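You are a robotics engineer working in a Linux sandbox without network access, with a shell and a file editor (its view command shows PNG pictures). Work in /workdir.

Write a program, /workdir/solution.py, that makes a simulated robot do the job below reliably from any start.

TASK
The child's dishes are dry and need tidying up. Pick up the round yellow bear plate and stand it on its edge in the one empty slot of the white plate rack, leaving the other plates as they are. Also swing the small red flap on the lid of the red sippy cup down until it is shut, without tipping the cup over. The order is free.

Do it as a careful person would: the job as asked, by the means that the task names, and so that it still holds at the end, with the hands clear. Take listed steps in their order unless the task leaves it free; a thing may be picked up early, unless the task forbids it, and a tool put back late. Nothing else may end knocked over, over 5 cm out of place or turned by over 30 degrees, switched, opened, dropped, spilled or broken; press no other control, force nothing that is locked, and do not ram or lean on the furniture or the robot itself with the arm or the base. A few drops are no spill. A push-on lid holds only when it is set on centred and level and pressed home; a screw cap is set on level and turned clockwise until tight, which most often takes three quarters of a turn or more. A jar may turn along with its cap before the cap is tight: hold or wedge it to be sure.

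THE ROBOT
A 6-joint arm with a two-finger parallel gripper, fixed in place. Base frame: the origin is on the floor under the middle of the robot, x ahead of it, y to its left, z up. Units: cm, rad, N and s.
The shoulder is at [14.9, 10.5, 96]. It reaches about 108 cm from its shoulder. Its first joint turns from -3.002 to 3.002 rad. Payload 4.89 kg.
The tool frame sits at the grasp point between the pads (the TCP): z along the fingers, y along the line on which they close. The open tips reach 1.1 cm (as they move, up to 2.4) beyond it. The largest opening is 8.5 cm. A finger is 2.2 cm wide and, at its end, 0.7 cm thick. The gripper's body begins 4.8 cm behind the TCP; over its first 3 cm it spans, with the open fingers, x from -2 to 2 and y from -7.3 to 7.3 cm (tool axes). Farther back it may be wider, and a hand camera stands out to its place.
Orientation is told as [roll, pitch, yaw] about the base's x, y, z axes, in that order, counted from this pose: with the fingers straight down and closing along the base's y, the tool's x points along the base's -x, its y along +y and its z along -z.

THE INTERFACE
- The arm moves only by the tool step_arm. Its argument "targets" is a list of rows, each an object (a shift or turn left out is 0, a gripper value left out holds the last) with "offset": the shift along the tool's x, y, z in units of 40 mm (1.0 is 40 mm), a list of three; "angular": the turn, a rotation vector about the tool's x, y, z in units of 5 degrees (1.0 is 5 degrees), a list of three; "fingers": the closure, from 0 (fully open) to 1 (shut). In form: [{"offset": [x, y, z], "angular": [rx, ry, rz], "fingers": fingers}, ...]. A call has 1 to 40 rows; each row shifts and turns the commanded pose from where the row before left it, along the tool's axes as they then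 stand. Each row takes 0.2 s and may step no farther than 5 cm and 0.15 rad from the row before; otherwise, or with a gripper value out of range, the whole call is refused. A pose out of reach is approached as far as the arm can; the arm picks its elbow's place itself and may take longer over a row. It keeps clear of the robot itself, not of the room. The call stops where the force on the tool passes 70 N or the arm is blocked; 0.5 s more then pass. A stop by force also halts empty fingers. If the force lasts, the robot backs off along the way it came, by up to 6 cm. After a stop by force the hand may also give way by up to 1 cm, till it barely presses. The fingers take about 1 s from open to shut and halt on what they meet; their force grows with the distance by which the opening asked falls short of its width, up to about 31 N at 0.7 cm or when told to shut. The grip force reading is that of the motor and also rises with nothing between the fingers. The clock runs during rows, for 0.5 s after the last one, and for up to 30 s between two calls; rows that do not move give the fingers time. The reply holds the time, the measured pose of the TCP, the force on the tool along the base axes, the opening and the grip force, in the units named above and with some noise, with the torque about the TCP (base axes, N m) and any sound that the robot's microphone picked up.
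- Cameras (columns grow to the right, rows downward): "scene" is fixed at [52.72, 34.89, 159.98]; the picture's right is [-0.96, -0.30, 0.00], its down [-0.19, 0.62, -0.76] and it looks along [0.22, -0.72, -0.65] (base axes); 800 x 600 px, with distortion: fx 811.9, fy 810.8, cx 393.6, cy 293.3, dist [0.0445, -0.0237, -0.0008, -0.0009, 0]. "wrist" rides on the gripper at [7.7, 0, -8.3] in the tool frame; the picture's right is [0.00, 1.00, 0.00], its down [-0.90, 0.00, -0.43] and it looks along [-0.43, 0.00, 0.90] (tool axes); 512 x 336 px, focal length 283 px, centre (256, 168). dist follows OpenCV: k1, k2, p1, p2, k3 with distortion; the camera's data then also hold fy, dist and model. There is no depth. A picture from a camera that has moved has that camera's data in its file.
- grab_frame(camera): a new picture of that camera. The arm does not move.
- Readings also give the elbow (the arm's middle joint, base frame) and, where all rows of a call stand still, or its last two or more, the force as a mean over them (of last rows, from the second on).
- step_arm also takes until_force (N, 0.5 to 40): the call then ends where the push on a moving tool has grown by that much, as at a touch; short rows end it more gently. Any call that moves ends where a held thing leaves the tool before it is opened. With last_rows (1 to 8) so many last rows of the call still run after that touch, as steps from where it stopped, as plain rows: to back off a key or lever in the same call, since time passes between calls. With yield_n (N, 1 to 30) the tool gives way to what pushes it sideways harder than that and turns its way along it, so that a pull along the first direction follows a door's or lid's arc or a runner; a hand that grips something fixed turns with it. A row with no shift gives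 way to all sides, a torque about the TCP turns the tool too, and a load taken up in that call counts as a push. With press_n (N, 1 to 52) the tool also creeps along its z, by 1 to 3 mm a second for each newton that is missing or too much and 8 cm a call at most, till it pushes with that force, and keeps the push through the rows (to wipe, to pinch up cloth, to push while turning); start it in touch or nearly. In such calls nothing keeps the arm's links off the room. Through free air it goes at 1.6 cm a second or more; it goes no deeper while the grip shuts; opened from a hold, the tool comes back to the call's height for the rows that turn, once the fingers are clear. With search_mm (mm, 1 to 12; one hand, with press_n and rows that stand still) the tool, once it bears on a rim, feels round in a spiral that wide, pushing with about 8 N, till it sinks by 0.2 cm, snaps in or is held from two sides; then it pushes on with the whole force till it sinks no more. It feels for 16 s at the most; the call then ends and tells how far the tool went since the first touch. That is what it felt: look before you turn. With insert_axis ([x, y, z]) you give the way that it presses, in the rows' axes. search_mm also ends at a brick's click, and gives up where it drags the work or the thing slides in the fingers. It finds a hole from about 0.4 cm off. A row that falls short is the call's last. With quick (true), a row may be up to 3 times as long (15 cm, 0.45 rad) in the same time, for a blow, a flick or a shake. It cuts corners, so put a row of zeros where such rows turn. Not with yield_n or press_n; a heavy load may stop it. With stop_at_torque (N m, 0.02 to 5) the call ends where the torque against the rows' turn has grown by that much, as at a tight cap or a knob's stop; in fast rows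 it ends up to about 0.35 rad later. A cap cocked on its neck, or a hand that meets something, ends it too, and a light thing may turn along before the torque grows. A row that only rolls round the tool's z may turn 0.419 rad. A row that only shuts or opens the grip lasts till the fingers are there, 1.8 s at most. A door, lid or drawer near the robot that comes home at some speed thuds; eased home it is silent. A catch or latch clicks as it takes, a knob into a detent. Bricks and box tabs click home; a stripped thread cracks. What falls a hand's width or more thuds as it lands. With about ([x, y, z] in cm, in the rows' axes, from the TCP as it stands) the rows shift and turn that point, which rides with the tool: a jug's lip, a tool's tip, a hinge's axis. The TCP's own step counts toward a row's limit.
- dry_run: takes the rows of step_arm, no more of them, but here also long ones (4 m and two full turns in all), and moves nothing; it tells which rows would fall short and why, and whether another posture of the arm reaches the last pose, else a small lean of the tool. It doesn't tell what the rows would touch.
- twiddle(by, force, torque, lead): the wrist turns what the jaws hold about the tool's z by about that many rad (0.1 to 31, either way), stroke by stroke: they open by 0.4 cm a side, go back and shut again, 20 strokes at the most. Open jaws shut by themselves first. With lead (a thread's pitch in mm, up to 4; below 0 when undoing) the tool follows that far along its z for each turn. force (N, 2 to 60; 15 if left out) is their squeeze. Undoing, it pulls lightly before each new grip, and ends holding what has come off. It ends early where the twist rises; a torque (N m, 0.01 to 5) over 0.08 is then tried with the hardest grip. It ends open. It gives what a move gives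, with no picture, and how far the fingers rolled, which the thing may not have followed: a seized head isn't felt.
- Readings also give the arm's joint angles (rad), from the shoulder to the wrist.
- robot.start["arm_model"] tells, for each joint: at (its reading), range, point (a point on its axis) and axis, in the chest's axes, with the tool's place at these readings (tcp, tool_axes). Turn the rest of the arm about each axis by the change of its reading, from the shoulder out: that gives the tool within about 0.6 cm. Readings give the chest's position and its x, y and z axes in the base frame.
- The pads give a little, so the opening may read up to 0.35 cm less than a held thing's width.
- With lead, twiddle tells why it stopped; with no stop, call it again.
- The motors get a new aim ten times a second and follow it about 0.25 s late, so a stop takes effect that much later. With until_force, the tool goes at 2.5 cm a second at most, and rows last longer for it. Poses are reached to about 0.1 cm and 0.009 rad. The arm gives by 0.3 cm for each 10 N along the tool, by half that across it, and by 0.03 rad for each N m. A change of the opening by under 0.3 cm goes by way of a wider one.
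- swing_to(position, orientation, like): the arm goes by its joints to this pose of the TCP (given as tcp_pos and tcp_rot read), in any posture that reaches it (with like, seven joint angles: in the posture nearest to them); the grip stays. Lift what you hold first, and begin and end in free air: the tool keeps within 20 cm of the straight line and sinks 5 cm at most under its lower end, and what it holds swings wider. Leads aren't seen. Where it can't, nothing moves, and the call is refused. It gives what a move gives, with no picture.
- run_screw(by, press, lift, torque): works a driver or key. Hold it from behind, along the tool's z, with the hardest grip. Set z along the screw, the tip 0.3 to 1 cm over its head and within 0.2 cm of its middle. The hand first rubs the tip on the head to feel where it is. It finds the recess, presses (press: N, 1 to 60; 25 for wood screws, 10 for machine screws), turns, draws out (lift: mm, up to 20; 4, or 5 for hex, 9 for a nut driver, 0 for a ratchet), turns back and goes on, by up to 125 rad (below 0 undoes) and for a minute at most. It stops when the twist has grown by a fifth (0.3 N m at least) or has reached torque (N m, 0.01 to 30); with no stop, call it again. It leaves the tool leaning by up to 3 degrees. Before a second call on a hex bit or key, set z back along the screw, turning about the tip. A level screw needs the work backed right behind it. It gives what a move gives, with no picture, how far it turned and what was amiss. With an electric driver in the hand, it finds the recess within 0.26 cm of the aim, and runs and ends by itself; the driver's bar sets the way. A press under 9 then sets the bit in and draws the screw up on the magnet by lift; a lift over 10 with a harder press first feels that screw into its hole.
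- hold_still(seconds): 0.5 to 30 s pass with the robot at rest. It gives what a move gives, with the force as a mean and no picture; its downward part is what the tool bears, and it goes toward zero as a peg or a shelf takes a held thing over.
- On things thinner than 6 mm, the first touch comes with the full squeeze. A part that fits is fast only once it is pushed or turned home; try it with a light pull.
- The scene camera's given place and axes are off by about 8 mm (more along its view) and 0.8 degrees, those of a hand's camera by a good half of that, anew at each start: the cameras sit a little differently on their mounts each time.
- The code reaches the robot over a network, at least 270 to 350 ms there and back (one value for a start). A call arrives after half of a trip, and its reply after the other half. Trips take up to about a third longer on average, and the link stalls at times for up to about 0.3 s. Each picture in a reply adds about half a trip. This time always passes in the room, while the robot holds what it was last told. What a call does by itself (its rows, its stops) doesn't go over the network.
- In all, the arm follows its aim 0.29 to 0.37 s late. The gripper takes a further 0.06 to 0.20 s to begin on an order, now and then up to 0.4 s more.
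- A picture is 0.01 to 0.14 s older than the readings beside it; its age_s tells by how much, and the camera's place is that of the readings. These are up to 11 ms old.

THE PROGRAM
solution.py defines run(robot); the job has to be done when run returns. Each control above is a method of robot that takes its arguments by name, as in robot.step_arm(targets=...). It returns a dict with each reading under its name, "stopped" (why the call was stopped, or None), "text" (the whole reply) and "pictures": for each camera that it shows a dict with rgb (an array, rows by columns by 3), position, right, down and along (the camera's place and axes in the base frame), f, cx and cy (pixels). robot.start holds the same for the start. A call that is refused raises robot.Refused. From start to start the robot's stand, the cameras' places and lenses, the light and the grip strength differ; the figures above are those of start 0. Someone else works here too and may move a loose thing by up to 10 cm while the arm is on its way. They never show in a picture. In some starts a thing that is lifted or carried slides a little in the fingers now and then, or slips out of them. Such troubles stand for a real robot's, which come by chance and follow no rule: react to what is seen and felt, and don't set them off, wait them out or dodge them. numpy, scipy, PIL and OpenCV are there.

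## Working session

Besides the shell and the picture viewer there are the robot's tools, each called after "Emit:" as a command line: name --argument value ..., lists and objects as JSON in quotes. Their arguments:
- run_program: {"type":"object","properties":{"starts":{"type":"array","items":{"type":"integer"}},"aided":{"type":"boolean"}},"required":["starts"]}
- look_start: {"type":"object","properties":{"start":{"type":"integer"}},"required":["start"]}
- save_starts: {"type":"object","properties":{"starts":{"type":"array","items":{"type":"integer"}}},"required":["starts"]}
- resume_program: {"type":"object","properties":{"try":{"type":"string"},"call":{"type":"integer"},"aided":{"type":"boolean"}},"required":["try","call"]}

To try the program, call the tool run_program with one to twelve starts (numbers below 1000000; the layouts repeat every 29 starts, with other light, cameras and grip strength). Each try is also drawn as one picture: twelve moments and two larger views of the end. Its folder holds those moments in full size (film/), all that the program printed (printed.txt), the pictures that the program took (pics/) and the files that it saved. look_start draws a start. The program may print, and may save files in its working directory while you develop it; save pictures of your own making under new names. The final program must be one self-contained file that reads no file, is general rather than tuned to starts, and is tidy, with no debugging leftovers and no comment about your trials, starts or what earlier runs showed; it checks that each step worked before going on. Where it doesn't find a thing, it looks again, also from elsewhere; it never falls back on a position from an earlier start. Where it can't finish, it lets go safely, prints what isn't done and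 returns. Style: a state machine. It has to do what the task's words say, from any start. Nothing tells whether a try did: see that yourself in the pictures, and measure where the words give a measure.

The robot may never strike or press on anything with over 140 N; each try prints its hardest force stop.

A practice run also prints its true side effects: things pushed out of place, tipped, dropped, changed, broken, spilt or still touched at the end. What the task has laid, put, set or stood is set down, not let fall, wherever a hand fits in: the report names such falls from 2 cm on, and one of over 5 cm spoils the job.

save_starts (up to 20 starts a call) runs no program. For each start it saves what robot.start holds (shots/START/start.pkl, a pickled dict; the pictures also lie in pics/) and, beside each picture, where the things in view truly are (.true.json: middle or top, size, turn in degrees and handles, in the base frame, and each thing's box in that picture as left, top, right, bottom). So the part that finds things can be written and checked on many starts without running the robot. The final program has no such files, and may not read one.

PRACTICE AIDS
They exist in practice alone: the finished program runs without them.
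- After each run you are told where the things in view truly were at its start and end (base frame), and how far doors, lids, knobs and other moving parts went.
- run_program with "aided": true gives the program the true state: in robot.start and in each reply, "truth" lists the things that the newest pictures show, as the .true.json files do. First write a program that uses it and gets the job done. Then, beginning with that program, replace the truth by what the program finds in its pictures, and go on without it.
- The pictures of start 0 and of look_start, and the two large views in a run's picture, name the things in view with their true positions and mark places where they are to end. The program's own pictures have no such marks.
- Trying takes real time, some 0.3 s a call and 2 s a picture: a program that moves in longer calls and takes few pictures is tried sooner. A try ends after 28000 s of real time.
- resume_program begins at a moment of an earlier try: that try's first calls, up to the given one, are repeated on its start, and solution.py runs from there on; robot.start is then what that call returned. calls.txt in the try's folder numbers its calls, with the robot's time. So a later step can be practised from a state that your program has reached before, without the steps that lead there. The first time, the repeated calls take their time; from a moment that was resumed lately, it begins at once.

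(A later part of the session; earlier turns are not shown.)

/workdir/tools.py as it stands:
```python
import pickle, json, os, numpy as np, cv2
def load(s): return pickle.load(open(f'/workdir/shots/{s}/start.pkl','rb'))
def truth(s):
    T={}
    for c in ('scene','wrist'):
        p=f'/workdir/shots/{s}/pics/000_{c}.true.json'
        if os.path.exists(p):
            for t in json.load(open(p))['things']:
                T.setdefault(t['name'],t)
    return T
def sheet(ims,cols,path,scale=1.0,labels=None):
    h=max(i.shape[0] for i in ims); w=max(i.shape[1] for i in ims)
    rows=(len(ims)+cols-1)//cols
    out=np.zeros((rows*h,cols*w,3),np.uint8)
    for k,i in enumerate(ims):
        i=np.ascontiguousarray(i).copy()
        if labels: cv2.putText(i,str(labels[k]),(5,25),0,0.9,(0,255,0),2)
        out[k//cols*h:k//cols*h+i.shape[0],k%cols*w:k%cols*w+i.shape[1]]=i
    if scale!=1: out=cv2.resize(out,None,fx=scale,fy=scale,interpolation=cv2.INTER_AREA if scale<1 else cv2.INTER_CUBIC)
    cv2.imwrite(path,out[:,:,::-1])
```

View /workdir/tmp/w.png

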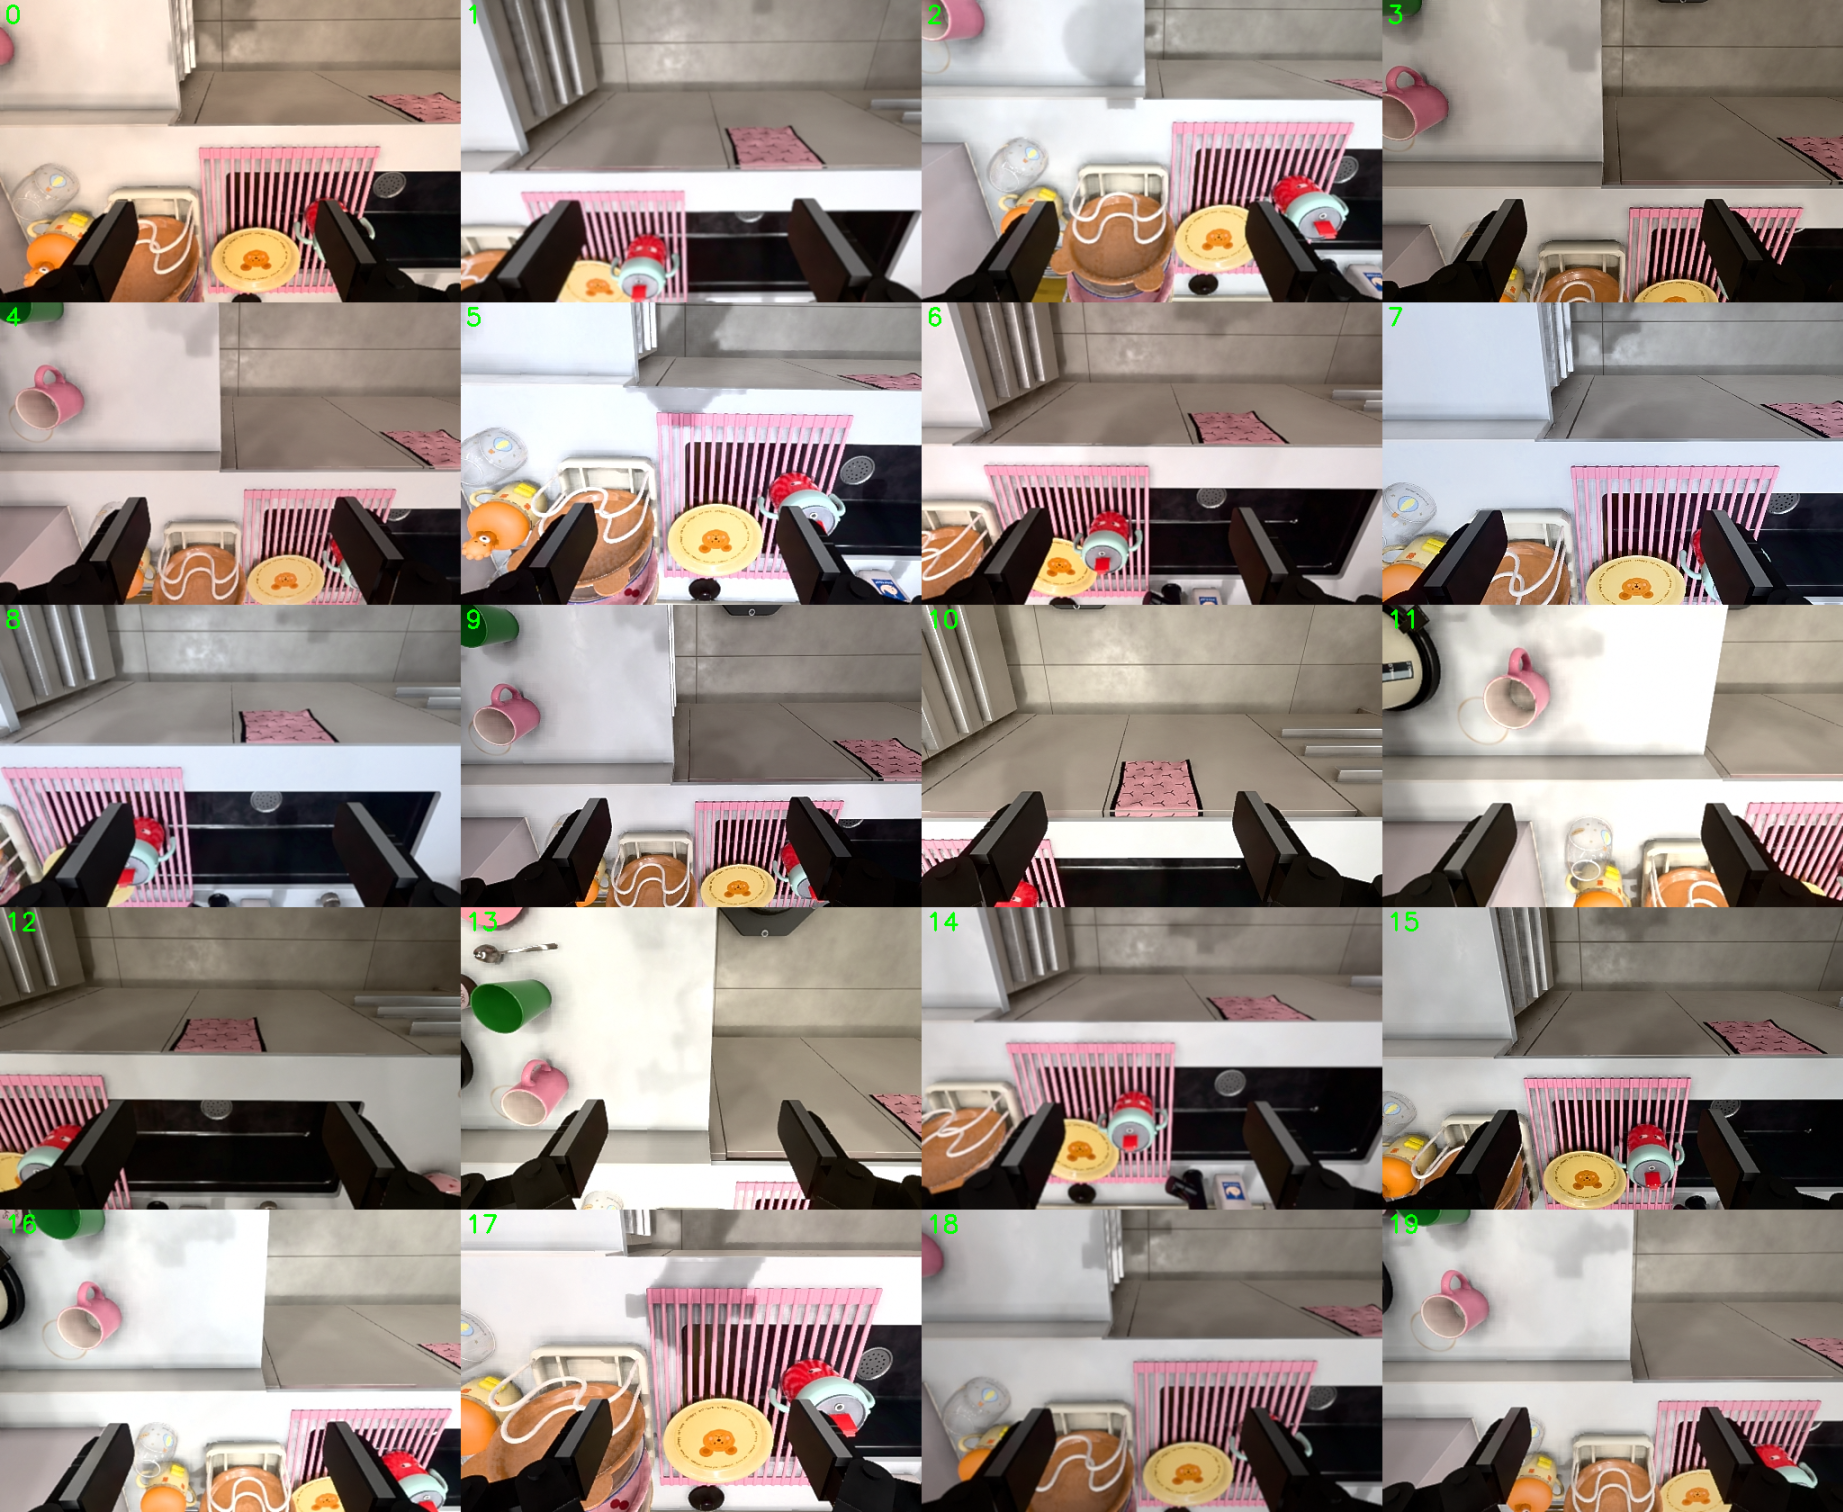

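View /workdir/tmp/z.png

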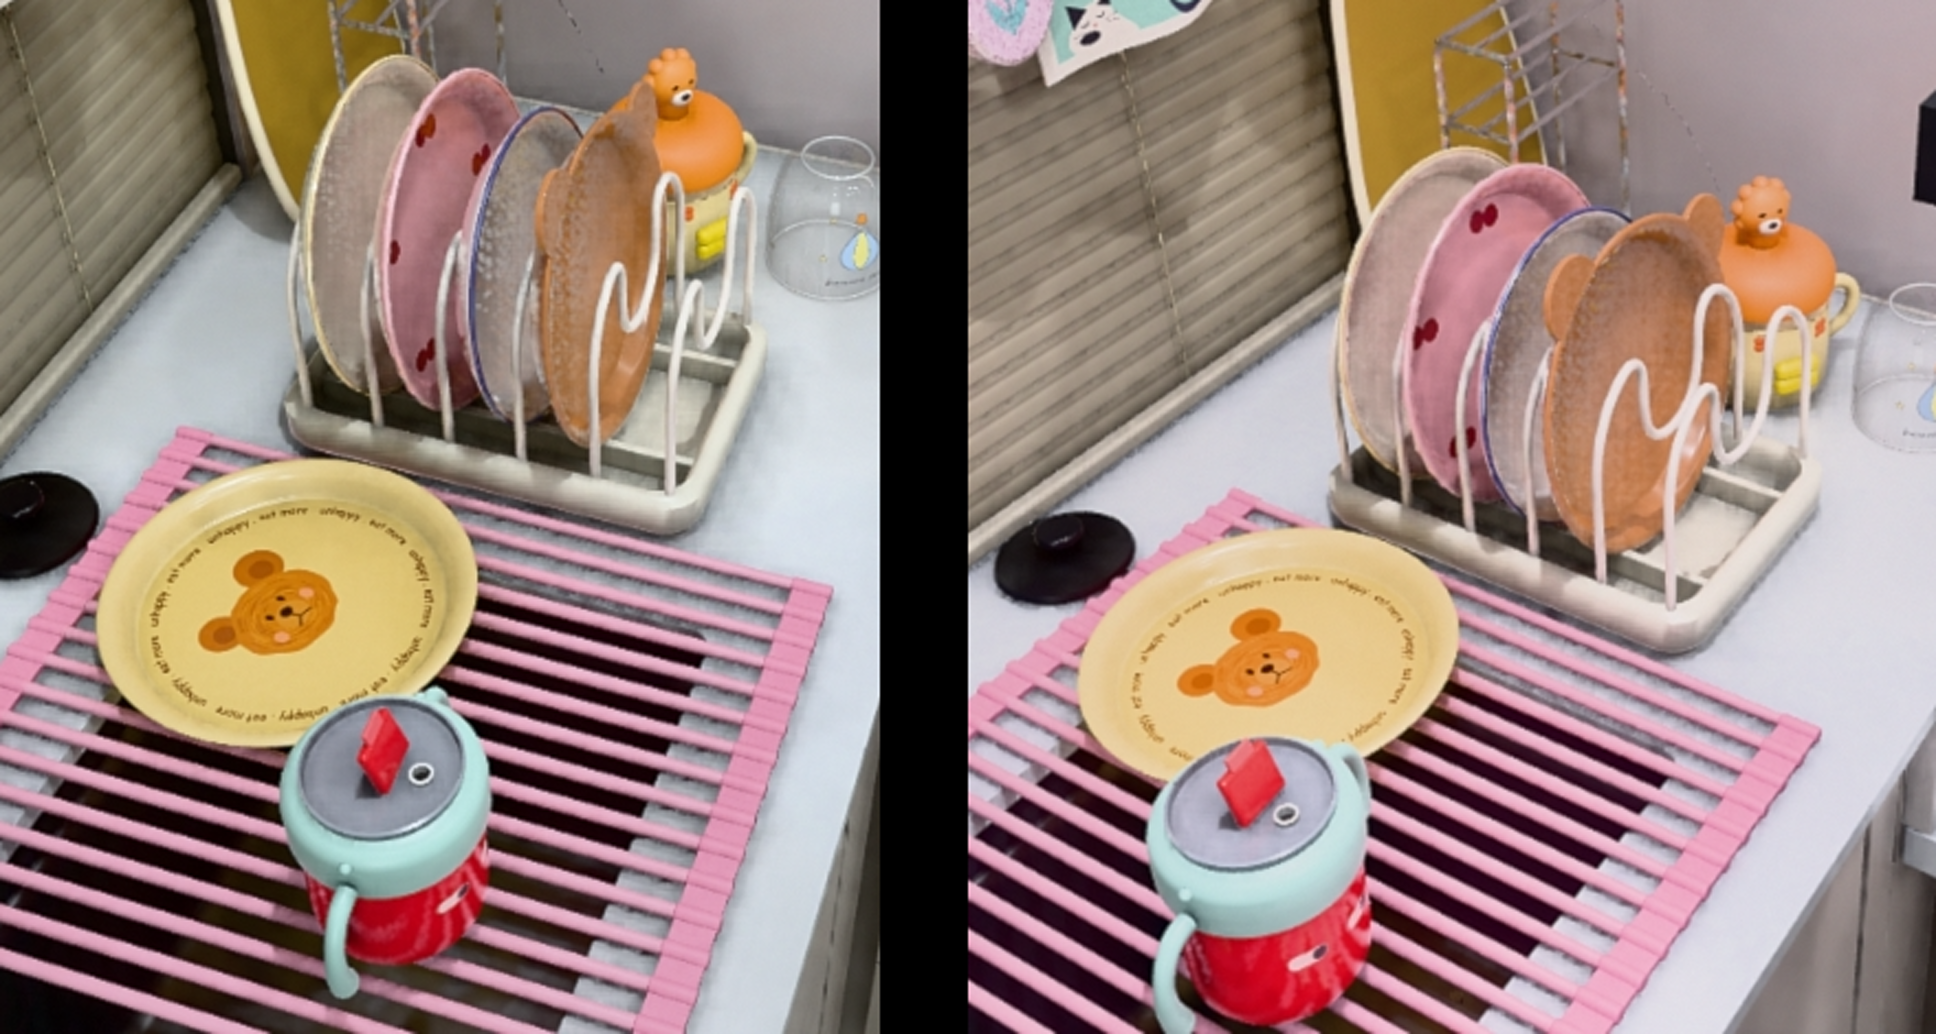

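View /workdir/tmp/z2.png

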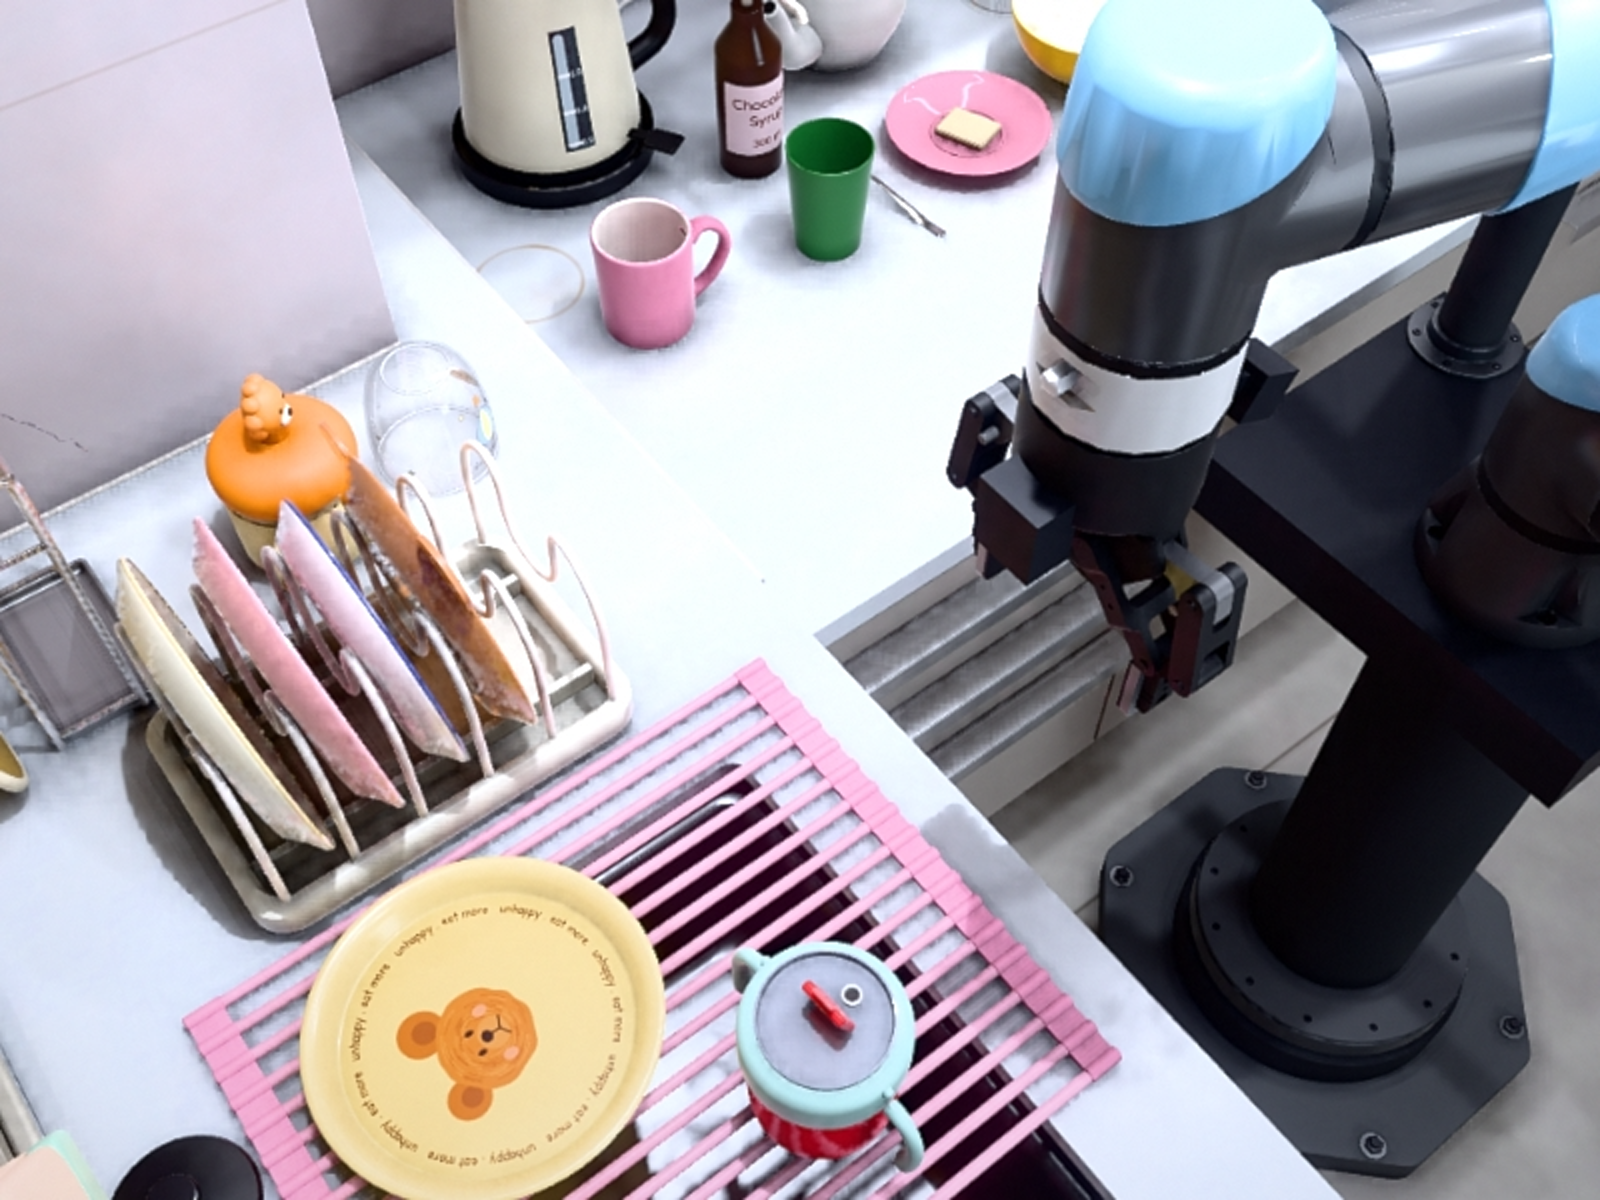

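```bash
cd /workdir; python3 -c "
from tools import *
S=[1,10,27,28,35,39]
sheet([load(s)['pictures']['scene']['rgb'] for s in S],3,'tmp/a.png',0.82,S)
for s in (14,35,12):
  for t in truth(s).values():
    if 'tap' in t['name'] or 'heater' in t['name']: print(s,t)
"
```

```text
14 {'name': 'tap spout', 'centre': [88.5, 19.1, 116.5], 'handles': [[80.3, 22.5, 116.2]], 'moves': 'turns', 'axis': [0.0, 0.0, 1.0], 'pivot': [94.8, 16.5, 88.0], 'now': 0.0, 'shut_open': [-35.0, 75.0], 'box': [-21, 577, 8, 604]}
35 {'name': 'tap spout', 'centre': [93.5, 14.1, 116.5], 'handles': [[85.3, 17.5, 116.2]], 'moves': 'turns', 'axis': [0.0, 0.0, 1.0], 'pivot': [99.8, 11.5, 88.0], 'now': 0.0, 'shut_open': [-35.0, 75.0], 'box': [176, 415, 272, 551]}
12 {'name': 'heater temperature dial', 'centre': [79.8, 48.5, 143.0], 'handles': [[79.5, 48.5, 143.0]], 'moves': 'turns', 'axis': [1.0, 0.0, 0.0], 'pivot': [80.8, 48.5, 143.0], 'now': 0.0, 'shut_open': [-45.0, 45.0], 'box': [-21, 409, 31, 532]}
```

View /workdir/tmp/a.png

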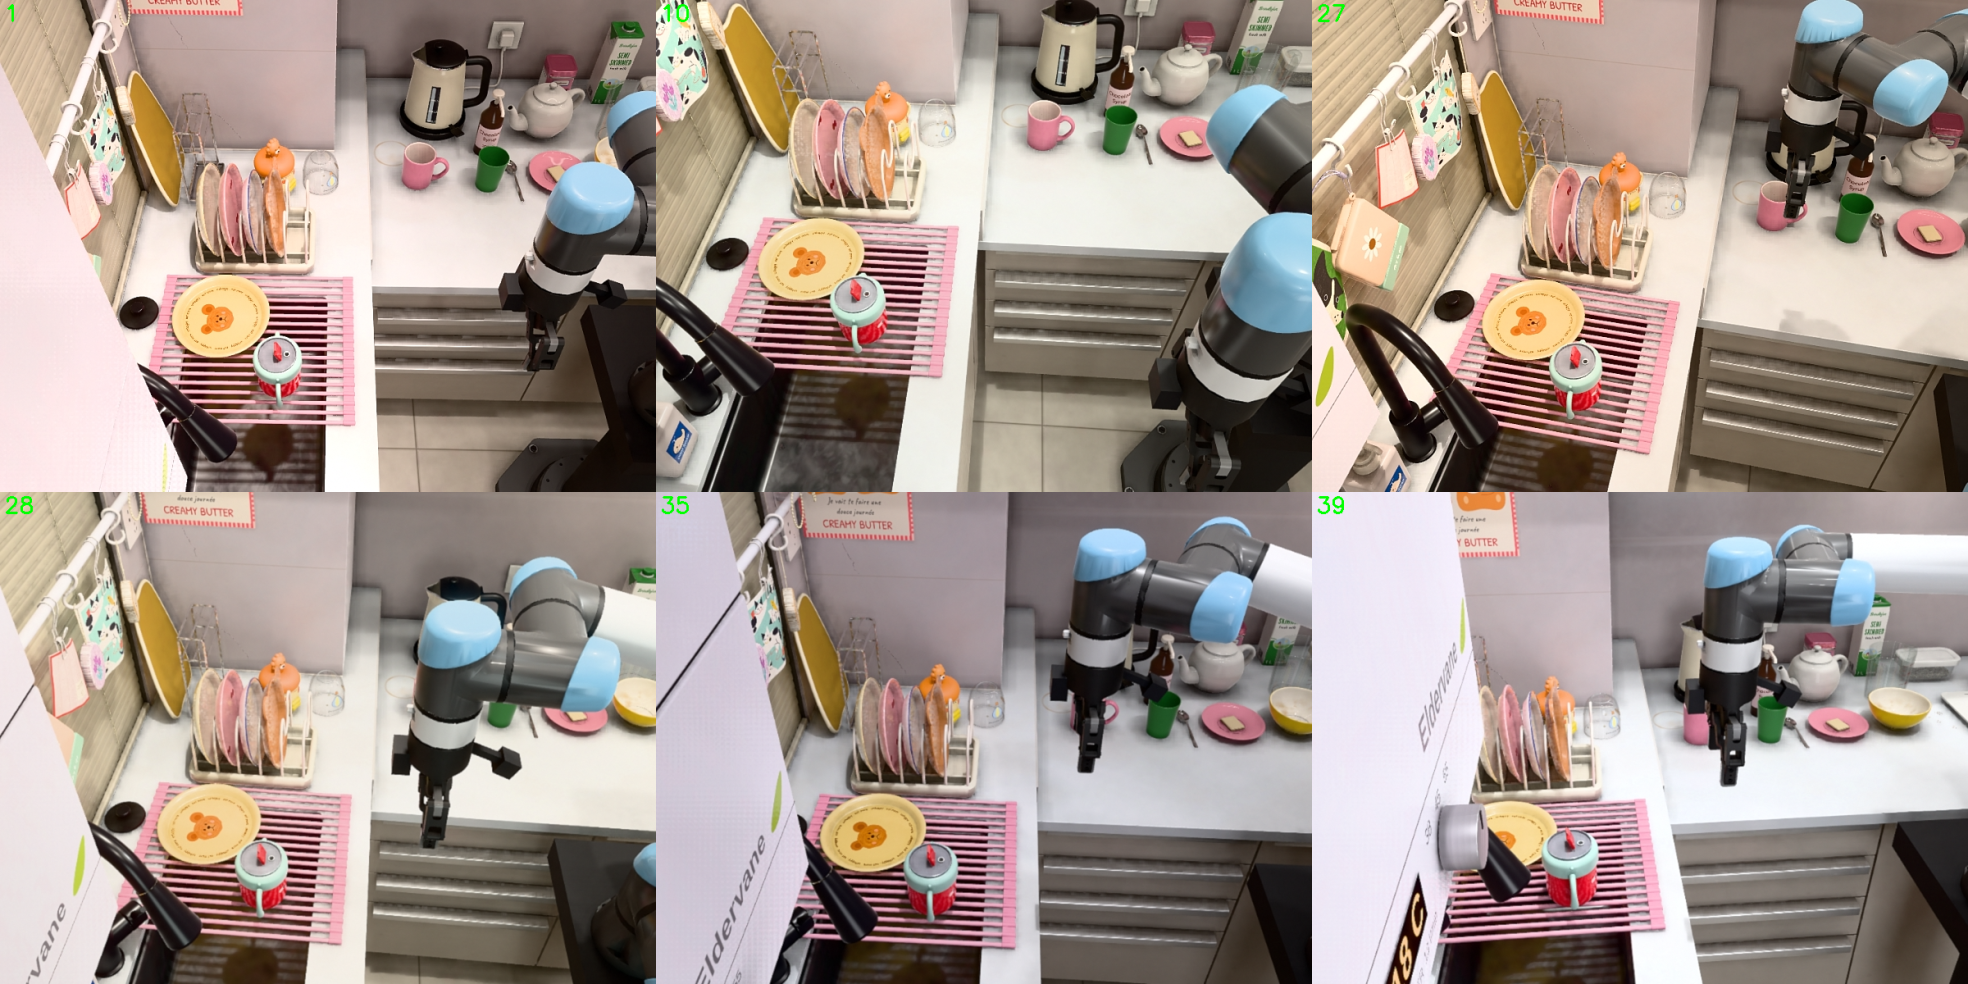

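Emit:
look_start --start 2

```text
time_s: 0.0
tcp_pos: [50.33, -25.53, 123.57]
tcp_rot: [0.0, 0.0, 0.0]
contact_force: [0.7, -0.6, -0.1]
wrist_torque: [0.04, -0.02, -0.02]
width: 8.5
grasp_force: 0.0
joint angles: [-0.787, 0.03, 0.0, 1.3, 1.332, 1.571, -0.787]
elbow: [7.26, -0.2, 138.38]
chest position: [0.02, -0.0, 95.99]
chest axes: [[1.0, 0.0, 0.0], [0.0, 1.0, 0.0], [0.0, 0.0, 1.0]]
pictures: runs/003_start2/pics/000_scene.png, runs/003_start2/pics/000_wrist.png
```

View /workdir/runs/003_start2/pics/000_scene.png

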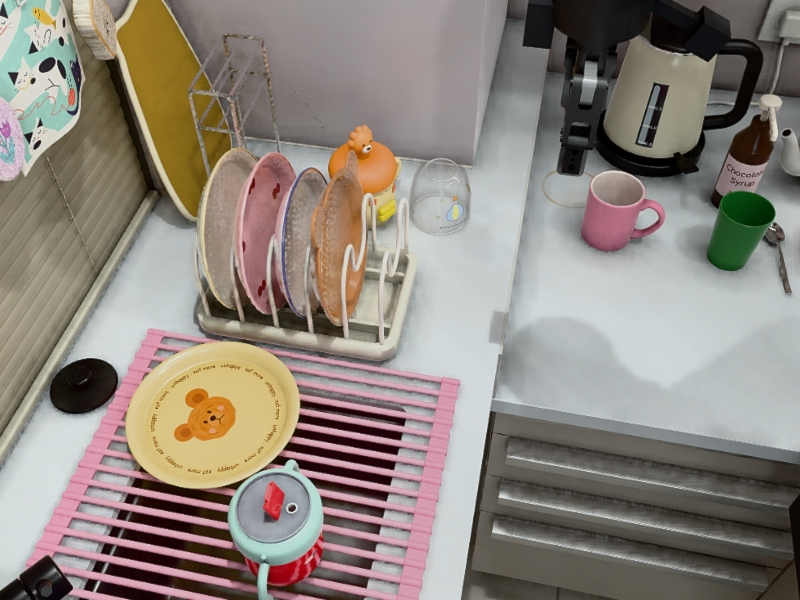

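```bash
cd /workdir; cat > lib.py <<'E'
import numpy as np, pickle, time
from scipy.spatial.transform import Rotation as Rot
R0=np.diag([-1.,1,-1])
def rpy2R(r): return Rot.from_euler('xyz',r).as_matrix()@R0
def R2rpy(R): return Rot.from_matrix(R@R0.T).as_euler('xyz')
def unit(v): v=np.asarray(v,float); return v/np.linalg.norm(v)
def rot(axis,deg): return Rot.from_rotvec(unit(axis)*np.radians(deg)).as_matrix()
CAM=np.array([7.7,0,-8.3]); CAMR=np.array([[0,1,0],[-0.903,0,-0.429],[-0.429,0,0.903]]).T
def look_pose(eye,target,down):
    a=unit(np.subtract(target,eye)); d=unit(np.asarray(down,float)-a*np.dot(a,down)); r=np.cross(d,a)
    R=Rot.from_matrix(np.c_[r,d,a]@CAMR.T).as_matrix()
    return np.asarray(eye)-R@CAM,R
class Arm:
    def __init__(s,robot):
        s.r=robot; s.log=[]; s.take(robot.start,'start')
    def take(s,rep,tag=''):
        s.rep=rep
        if 'tcp_pos' in rep:
            s.p=np.array(rep['tcp_pos']); s.R=rpy2R(rep['tcp_rot'])
        s.log.append((tag,rep))
        return rep
    def rows(s,path,fingers=None,step=4.0,turn=0.12,start=None):
        p,R=start or (s.p,s.R); rows=[]
        for q,Q in path:
            q=np.asarray(q,float)
            w=Rot.from_matrix(R.T@Q).as_rotvec()
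            n=max(1,int(np.ceil(max(np.linalg.norm(q-p)/step,np.linalg.norm(w)/turn))))
            d=(q-p)/n; dR=Rot.from_rotvec(w/n).as_matrix()
            for i in range(n):
                row={'offset':(R.T@d/4).tolist(),'angular':(np.degrees(w/n)/5).tolist()}
                if fingers is not None: row['fingers']=float(fingers)
                rows.append(row); R=R@dR
            p=q
        return rows
    def go(s,p,R=None,fingers=None,step=4.0,turn=0.12,tag='',**kw):
        R=s.R if R is None else R
        rows=s.rows([(p,R)],fingers,step,turn)
        for i in range(0,len(rows),40):
            rep=s.take(s.r.step_arm(targets=rows[i:i+40],**kw),tag)
            if rep['stopped']: break
        print(tag,'err',np.round(s.p-p,2),np.round(np.degrees(Rot.from_matrix(s.R@R.T).as_rotvec()),2),'F',rep['contact_force'],'T',rep['wrist_torque'],'w',rep['width'],rep['grasp_force'],'t',rep['time_s'],rep['stopped'],list(rep['pictures']))
        return rep
    def grip(s,f,tag='grip'):
        rep=s.take(s.r.step_arm(targets=[{'fingers':f}]),tag)
        print(tag,rep['width'],rep['grasp_force'],rep['contact_force'],rep['wrist_torque'],rep['tcp_pos'],rep['stopped']); return rep
    def pic(s,cam='wrist',tag='pic'):
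        rep=s.r.grab_frame(camera=cam); s.log.append((tag,rep)); return rep
    def save(s): pickle.dump(s.log,open('log.pkl','wb'))
E
cat > mk.sh <<'E'
#!/bin/bash
cat /workdir/lib.py $1 > /workdir/solution.py
E
chmod +x mk.sh
cat > e1.py <<'E'
def run(robot):
    a=Arm(robot)
    try:
        views=[((62,-16,132),(85,-20,90),(1,0,0)),
               ((74,-16,124),(89,-16,90),(1,0,0)),
               ((66,-36,128),(77,-36,95),(1,0,0)),
               ((74.7,-36,130),(76,-36,95),(1,0,0)),
               ((55,-36,118),(77,-36,97),(1,0,0)),
               ((58,-22,118),(75,-36,97),(1,0,0)),
               ((74.7,-14,122),(74.7,-36,95),(0,-1,0)),
               ((76,-2.6,122),(76,-2.6,98),(0,-1,0)),
               ((66,-2.6,118),(76,-2.6,98),(1,0,0)),
               ((62,-16,112),(84,-16,90),(1,0,0))]
        for k,(e,t,d) in enumerate(views):
            p,R=look_pose(e,t,d)
            print(np.round(p,1),np.round(R2rpy(R),2))
            a.go([a.p[0],a.p[1],max(a.p[2],118)],tag='up')
            a.go([p[0],p[1],max(p[2],118)],R,tag='over')
            rep=a.go(p,R,tag='v%d'%k)
            if k==0: print(rep['text']); print(rep.keys())
            rep=a.pic('wrist','w%d'%k)
            if k==0: print(rep['text']); print(rep.keys())
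    finally: a.save()
E
./mk.sh e1.py; python3 - <<'E'
import sys; sys.path.insert(0,'/workdir')
from lib import *
views=[((62,-16,132),(85,-20,90),(1,0,0)),
               ((74,-16,124),(89,-16,90),(1,0,0)),
               ((66,-36,128),(77,-36,95),(1,0,0)),
               ((74.7,-36,130),(76,-36,95),(1,0,0)),
               ((55,-36,118),(77,-36,97),(1,0,0)),
               ((58,-22,118),(75,-36,97),(1,0,0)),
               ((74.7,-14,122),(74.7,-36,95),(0,-1,0)),
               ((76,-2.6,122),(76,-2.6,98),(0,-1,0)),
               ((66,-2.6,118),(76,-2.6,98),(1,0,0)),
               ((62,-16,112),(84,-16,90),(1,0,0))]
for v in views:
    p,R=look_pose(*v); print(np.round(p,1),np.round(R2rpy(R),2), np.round(p-R[:,2]*30,1))
E
```

```text
[ 70.1 -16.7 124.2] [-0.1  -0.06  0.01] [ 68.5 -13.9 154. ]
[ 81.5 -16.  115.5] [0.   0.03 0.  ] [ 82.3 -16.  145.5]
[ 72.6 -36.  118.8] [0.   0.12 0.  ] [ 76.3 -36.  148.6]
[ 78.5 -36.  119.3] [0.   0.41 0.  ] [ 90.4 -36.  146.9]
[ 65.2 -36.  113. ] [ 0.   -0.37  0.  ] [ 54.4 -36.  141. ]
[ 66.8 -25.9 112.1] [-0.59 -0.12  0.08] [ 62.4  -9.5 136.8]
[ 74.7 -23.5 115.8] [ 0.   -0.24 -1.57] [ 74.7 -16.3 144.9]
[ 76.   -6.  111.2] [ 0.    0.44 -1.57] [ 76.  -18.9 138.3]
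[ 73.9  -2.6 109.9] [ 0.   -0.02  0.  ] [ 73.3  -2.6 139.9]
[ 72.  -16.  106.8] [ 0.   -0.34  0.  ] [ 62. -16. 135.]
```

Emit:
run_program --starts '[0]' --aided true

```text
start 0: the program ran to its end; ended at 56 s after 40 calls; force stops 0; side effects: none; picture: runs/004_start0/film.png
truly, at the start (base frame, cm): yellow bear plate middle [89.0, -16.0, 89.9], turned -90.0 degrees; front plate rack slot top [74.7, -35.9, 89.7], turned -90.0 degrees; sippy cup flap middle [76.6, -2.6, 100.1], turned to 110.0 degrees (shut 0.0, open 120.0); brown eared plate middle [79.3, -36.1, 99.0], turned -90.0 degrees; sippy cup lid middle [76.8, -2.6, 95.1], turned -86.0 degrees; blue rimmed plate middle [83.5, -35.9, 98.2], turned -90.0 degrees; red sippy cup middle [76.8, -2.6, 93.2], turned -86.0 degrees; drying rack rod middle [82.3, -20.9, 88.4], turned to -0.0 degrees (shut -60.0, open 75.0); drying rack rod middle [82.3, -22.7, 88.4], turned to 0.0 degrees (shut -60.0, open 75.0); drying rack rod middle [82.3, -19.0, 88.4], turned to 0.0 degrees (shut -60.0, open 75.0); drying rack rod middle [82.3, -24.6, 88.4], turned to 0.0 degrees (shut -60.0, open 75.0); drying rack rod middle [82.3, -17.1, 88.4], turned to -0.0 degrees (shut -60.0, open 75.0)
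truly, at the end (base frame, cm): yellow bear plate middle [89.0, -16.0, 89.9], turned -90.0 degrees; front plate rack slot top [74.7, -35.9, 89.7], turned -90.0 degrees; sippy cup flap middle [76.6, -2.6, 100.1], turned to 110.0 degrees (shut 0.0, open 120.0); sippy cup lid middle [76.8, -2.6, 95.1], turned -86.0 degrees; red sippy cup middle [76.8, -2.6, 93.2], turned -86.0 degrees; drying rack rod middle [82.3, -15.3, 88.4], turned to 0.0 degrees (shut -60.0, open 75.0); drying rack rod middle [82.3, -17.1, 88.4], turned to -0.0 degrees (shut -60.0, open 75.0); drying rack rod middle [82.3, -13.4, 88.4], turned to -0.0 degrees (shut -60.0, open 75.0); drying rack rod middle [82.3, -19.0, 88.4], turned to 0.0 degrees (shut -60.0, open 75.0); roll-up drying rack middle [82.3, -11.6, 88.4], turned -90.0 degrees; drying rack rod middle [82.3, -20.9, 88.4], turned to -0.0 degrees (shut -60.0, open 75.0); drying rack rod middle [82.3, -9.7, 88.4], turned to 0.0 degrees (shut -60.0, open 75.0); drying rack rod middle [82.3, -22.7, 88.4], turned to 0.0 degrees (shut -60.0, open 75.0); drying rack rod middle [82.3, -7.9, 88.4], turned to 0.0 degrees (shut -60.0, open 75.0); drying rack rod middle [82.3, -24.6, 88.4], turned to 0.0 degrees (shut -60.0, open 75.0); brown eared plate middle [79.3, -36.1, 99.0], turned -90.0 degrees
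truly, parts that move: sippy cup flap turns from 0 (shut) to 120 (open) degrees: 110 at the start, 110 to 110 on the way, 110 at the end; drying rack rod turns from -60 (shut) to 75 (open) degrees: -0 at the start, -0 to -0 on the way, -0 at the end; drying rack rod turns from -60 (shut) to 75 (open) degrees: 0 at the start, 0 to 0 on the way, 0 at the end; drying rack rod turns from -60 (shut) to 75 (open) degrees: 0 at the start, 0 to 0 on the way, 0 at the end; drying rack rod turns from -60 (shut) to 75 (open) degrees: 0 at the start, 0 to 0 on the way, 0 at the end; drying rack rod turns from -60 (shut) to 75 (open) degrees: -0 at the start, -0 to -0 on the way, -0 at the end; drying rack rod turns from -60 (shut) to 75 (open) degrees: 0 at the start, 0 to 0 on the way, 0 at the end; drying rack rod turns from -60 (shut) to 75 (open) degrees: -0 at the start, -0 to -0 on the way, -0 at the end
[-5.05  2.3  -0.85] [ -0.57 -17.1    0.03] F [0.4, -0.1, -0.4] T [0.01, 0.0, 0.0] w 8.54 0.1 t 17.4 None []
v3 err [-5.05  2.31 -0.86] [ -0.57 -17.1    0.03] F [0.1, -0.1, 0.3] T [0.02, 0.02, -0.02] w 8.54 0.2 t 18.8 None []
[ 65.2 -36.  113. ] [ 0.   -0.37  0.  ]
up err [0.   0.   0.01] [0. 0. 0.] F [0.1, 0.6, -0.5] T [-0.01, 0.02, 0.01] w 8.54 0.1 t 20.5 None []
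over err [-0.02 -0.04  0.  ] [ 0.11  0.01 -0.07] F [0.2, -0.6, 0.5] T [0.01, -0.03, -0.02] w 8.54 0.0 t 22.4 None []
v4 err [ 0.   -0.08  0.01] [ 0.11  0.01 -0.07] F [0.7, 0.0, -0.1] T [0.0, 0.0, 0.02] w 8.54 0.0 t 23.8 None []
[ 66.8 -25.9 112.1] [-0.59 -0.12  0.08]
up err [0.08 0.12 0.09] [-0.11  0.   -0.1 ] F [0.0, 0.2, -1.1] T [-0.01, 0.01, 0.02] w 8.54 0.1 t 25.8 None []
over err [-0.29  0.02  0.13] [-0.21 -0.13  0.48] F [-0.1, 0.2, 0.3] T [0.03, -0.03, -0.02] w 8.54 0.0 t 28.1 None []
v5 err [ 0.01  0.07 -0.1 ] [ 0.29  0.03 -0.03] F [0.7, -0.1, -0.4] T [0.01, -0.03, -0.01] w 8.54 0.1 t 29.5 None []
[ 74.7 -23.5 115.8] [ 0.   -0.24 -1.57]
up err [ 0.03 -0.1   0.07] [0.11 0.01 0.01] F [0.1, -1.1, 0.4] T [0.04, -0.02, 0.0] w 8.54 0.1 t 31.4 None []
over err [ 0.1   0.02 -0.21] [-0.33  0.22 -0.35] F [0.1, 0.4, -0.7] T [0.02, 0.0, -0.01] w 8.54 0.0 t 35.2 None []
v6 err [-0.09  0.    0.08] [0.18 0.28 0.26] F [1.3, 0.2, 0.5] T [0.02, 0.03, 0.0] w 8.54 0.1 t 36.5 None []
[ 76.   -6.  111.2] [ 0.    0.44 -1.57]
up err [ 0.04  0.01 -0.09] [-0.11 -0.06  0.01] F [0.4, 0.8, 0.2] T [0.03, -0.01, -0.01] w 8.54 0.0 t 38.2 None []
over err [ 0.07 -0.05  0.12] [-0.32 -0.21  0.18] F [0.3, 0.1, -0.6] T [-0.01, 0.0, -0.03] w 8.54 0.1 t 40.5 None []
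v7 err [-0.03 -0.03 -0.01] [ 0.49 -0.   -0.3 ] F [-0.3, -0.1, 0.0] T [-0.01, 0.01, -0.03] w 8.54 0.1 t 41.9 None []
[ 73.9  -2.6 109.9] [ 0.   -0.02  0.  ]
up err [ 0.05  0.18 -0.11] [-0.17 -0.1  -0.05] F [-0.1, -0.6, 1.0] T [-0.04, -0.03, 0.0] w 8.54 0.1 t 43.8 None []
over err [-0.17 -0.1  -0.01] [0.23 0.07 0.18] F [0.6, 0.2, -0.6] T [0.03, 0.0, -0.02] w 8.54 0.0 t 47.6 None []
v8 err [0.14 0.04 0.09] [-0.23 -0.05  0.11] F [1.1, -0.1, -0.7] T [-0.02, -0.01, 0.0] w 8.54 0.1 t 49.3 None []
[ 72.  -16.  106.8] [ 0.   -0.34  0.  ]
up err [-0.2  -0.11 -0.08] [-0.06 -0.11 -0.  ] F [-0.1, -1.1, 0.1] T [0.0, -0.01, 0.01] w 8.54 0.1 t 51.4 None []
over err [-0.08  0.1   0.1 ] [-0.    0.28  0.11] F [-0.4, -0.3, -0.1] T [-0.01, 0.03, 0.0] w 8.54 0.1 t 53.3 None []
v9 err [ 0.24 -0.04 -0.13] [ 0.21 -0.24 -0.38] F [-0.3, -0.9, -0.1] T [0.0, 0.0, 0.0] w 8.54 0.0 t 54.9 None []
```

```bash
cd /workdir; ls -R runs/004_start0; head -70 runs/004_start0/printed.txt | cut -c1-250; cat runs/004_start0/calls.txt | head -20
```

```text
runs/004_start0:
calls.txt
film
film.png
log.pkl
pics
printed.txt
solution.py

runs/004_start0/film:
00_0s.png
01_6s.png
02_13s.png
03_19s.png
04_24s.png
05_29s.png
06_29s.png
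07_35s.png
08_40s.png
09_48s.png
10_53s.png
11_56s.png

runs/004_start0/pics:
000_scene.json
000_scene.png
000_wrist.json
000_wrist.png
004_wrist.json
004_wrist.png
009_wrist.json
009_wrist.png
014_wrist.json
014_wrist.png
019_wrist.json
019_wrist.png
024_wrist.json
024_wrist.png
029_wrist.json
029_wrist.png
034_wrist.json
034_wrist.png
039_wrist.json
039_wrist.png
044_wrist.json
044_wrist.png
049_wrist.json
049_wrist.png
[ 70.1 -16.7 124.2] [-0.1  -0.06  0.01]
up err [0. 0. 0.] [0. 0. 0.] F [0.4, 0.4, -1.0] T [0.01, 0.0, 0.0] w 8.54 0.1 t 1.1 None []
over err [0.13 0.01 0.02] [-0.05  0.08  0.1 ] F [0.8, 0.5, 0.6] T [0.0, 0.01, -0.01] w 8.54 0.1 t 3.1 None []
v0 err [-0.07 -0.04  0.05] [-0.05 -0.15  0.15] F [0.0, 0.7, 0.5] T [-0.01, 0.01, 0.01] w 8.54 0.0 t 4.3 None []
time_s: 4.3
tcp_pos: [70.08, -16.79, 124.23]
tcp_rot: [-0.096, -0.058, 0.008]
contact_force: [0.0, 0.7, 0.5]
wrist_torque: [-0.01, 0.01, 0.01]
width: 8.54
grasp_force: 0.0
joint angles: [-0.436, 0.375, 0.0, 0.89, 1.36, 1.634, -0.447]
elbow: [20.29, -5.93, 135.37]
joints allow a turn about the tool's z of: [3.491, -2.618]
chest position: [0.0, 0.0, 95.99]
chest axes: [[1.0, 0.0, 0.0], [0.0, 1.0, 0.0], [0.0, 0.0, 1.0]]
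dict_keys(['stopped', 'text', 'time_s', 'tcp_pos', 'tcp_rot', 'contact_force', 'wrist_torque', 'width', 'grasp_force', 'joint angles', 'elbow', "joints allow a turn about the tool's z of", 'chest position', 'chest axes', 'truth', 'pictures'])
taken
dict_keys(['stopped', 'text', 'taken', 'truth', 'pictures'])
[ 81.5 -16.  115.5] [0.   0.03 0.  ]
up err [0.   0.01 0.  ] [0. 0. 0.] F [-0.3, -0.1, -0.5] T [0.07, -0.01, 0.01] w 8.54 0.1 t 6.1 None []
over err [-0.    0.02 -0.1 ] [ 0.11  0.06 -0.12] F [0.1, -0.3, -0.8] T [0.0, 0.06, 0.01] w 8.54 0.1 t 7.9 None []
v1 err [ 0.05 -0.01  0.04] [ 0.29  0.17 -0.12] F [0.1, 0.5, -0.2] T [0.0, 0.02, 0.03] w 8.54 0.1 t 9.1 None []
[ 72.6 -36.  118.8] [0.   0.12 0.  ]
up err [-0.03  0.03  0.05] [-0.11 -0.17  0.  ] F [0.6, 0.5, -0.5] T [-0.02, -0.05, -0.01] w 8.54 0.2 t 10.8 None []
over err [ 1.28  3.31 -0.17] [-0.4  -1.25 -0.07] F [0.4, 0.1, -0.1] T [0.0, -0.02, 0.05] w 8.54 0.0 t 13.2 None []
v2 err [ 0.78  2.31 -0.25] [-0.4  -1.25 -0.07] F [0.3, 0.1, 0.7] T [-0.01, -0.01, 0.01] w 8.54 0.1 t 14.4 None []
[ 78.5 -36.  119.3] [0.   0.41 0.  ]
up err [ 0.01 -0.01 -0.01] [0. 0. 0.] F [0.6, 0.3, -0.8] T [-0.02, -0.01, 0.01] w 8.54 0.0 t 16.2 None []
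over err [-5.05  2.3  -0.85] [ -0.57 -17.1    0.03] F [0.4, -0.1, -0.4] T [0.01, 0.0, 0.0] w 8.54 0.1 t 17.4 None []
v3 err [-5.05  2.31 -0.86] [ -0.57 -17.1    0.03] F [0.1, -0.1, 0.3] T [0.02, 0.02, -0.02] w 8.54 0.2 t 18.8 None []
[ 65.2 -36.  113. ] [ 0.   -0.37  0.  ]
up err [0.   0.   0.01] [0. 0. 0.] F [0.1, 0.6, -0.5] T [-0.01, 0.02, 0.01] w 8.54 0.1 t 20.5 None []
over err [-0.02 -0.04  0.  ] [ 0.11  0.01 -0.07] F [0.2, -0.6, 0.5] T [0.01, -0.03, -0.02] w 8.54 0.0 t 22.4 None []
v4 err [ 0.   -0.08  0.01] [ 0.11  0.01 -0.07] F [0.7, 0.0, -0.1] T [0.0, 0.0, 0.02] w 8.54 0.0 t 23.8 None []
[ 66.8 -25.9 112.1] [-0.59 -0.12  0.08]
up err [0.08 0.12 0.09] [-0.11  0.   -0.1 ] F [0.0, 0.2, -1.1] T [-0.01, 0.01, 0.02] w 8.54 0.1 t 25.8 None []
over err [-0.29  0.02  0.13] [-0.21 -0.13  0.48] F [-0.1, 0.2, 0.3] T [0.03, -0.03, -0.02] w 8.54 0.0 t 28.1 None []
v5 err [ 0.01  0.07 -0.1 ] [ 0.29  0.03 -0.03] F [0.7, -0.1, -0.4] T [0.01, -0.03, -0.01] w 8.54 0.1 t 29.5 None []
[ 74.7 -23.5 115.8] [ 0.   -0.24 -1.57]
up err [ 0.03 -0.1   0.07] [0.11 0.01 0.01] F [0.1, -1.1, 0.4] T [0.04, -0.02, 0.0] w 8.54 0.1 t 31.4 None []
over err [ 0.1   0.02 -0.21] [-0.33  0.22 -0.35] F [0.1, 0.4, -0.7] T [0.02, 0.0, -0.01] w 8.54 0.0 t 35.2 None []
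v6 err [-0.09  0.    0.08] [0.18 0.28 0.26] F [1.3, 0.2, 0.5] T [0.02, 0.03, 0.0] w 8.54 0.1 t 36.5 None []
[ 76.   -6.  111.2] [ 0.    0.44 -1.57]
up err [ 0.04  0.01 -0.09] [-0.11 -0.06  0.01] F [0.4, 0.8, 0.2] T [0.03, -0.01, -0.01] w 8.54 0.0 t 38.2 None []
over err [ 0.07 -0.05  0.12] [-0.32 -0.21  0.18] F [0.3, 0.1, -0.6] T [-0.01, 0.0, -0.03] w 8.54 0.1 t 40.5 None []
v7 err [-0.03 -0.03 -0.01] [ 0.49 -0.   -0.3 ] F [-0.3, -0.1, 0.0] T [-0.01, 0.01, -0.03] w 8.54 0.1 t 41.9 None []
[ 73.9  -2.6 109.9] [ 0.   -0.02  0.  ]
up err [ 0.05  0.18 -0.11] [-0.17 -0.1  -0.05] F [-0.1, -0.6, 1.0] T [-0.04, -0.03, 0.0] w 8.54 0.1 t 43.8 None []
over err [-0.17 -0.1  -0.01] [0.23 0.07 0.18] F [0.6, 0.2, -0.6] T [0.03, 0.0, -0.02] w 8.54 0.0 t 47.6 None []
v8 err [0.14 0.04 0.09] [-0.23 -0.05  0.11] F [1.1, -0.1, -0.7] T [-0.02, -0.01, 0.0] w 8.54 0.1 t 49.3 None []
[ 72.  -16.  106.8] [ 0.   -0.34  0.  ]
up err [-0.2  -0.11 -0.08] [-0.06 -0.11 -0.  ] F [-0.1, -1.1, 0.1] T [0.0, -0.01, 0.01] w 8.54 0.1 t 51.4 None []
over err [-0.08  0.1   0.1 ] [-0.    0.28  0.11] F [-0.4, -0.3, -0.1] T [-0.01, 0.03, 0.0] w 8.54 0.1 t 53.3 None []
v9 err [ 0.24 -0.04 -0.13] [ 0.21 -0.24 -0.38] F [-0.3, -0.9, -0.1] T [0.0, 0.0, 0.0] w 8.54 0.0 t 54.9 None []
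1 1.1 s step_arm
2 3.1 s step_arm
3 4.3 s step_arm
4 4.7 s grab_frame
5 6.1 s step_arm
6 7.9 s step_arm
7 9.1 s step_arm
8 9.4 s grab_frame
9 10.8 s step_arm
10 13.2 s step_arm
11 14.4 s step_arm
12 14.8 s grab_frame
13 16.2 s step_arm
14 17.4 s step_arm
15 18.8 s step_arm
16 19.1 s grab_frame
17 20.5 s step_arm
18 22.4 s step_arm
19 23.8 s step_arm
20 24.2 s grab_frame
```

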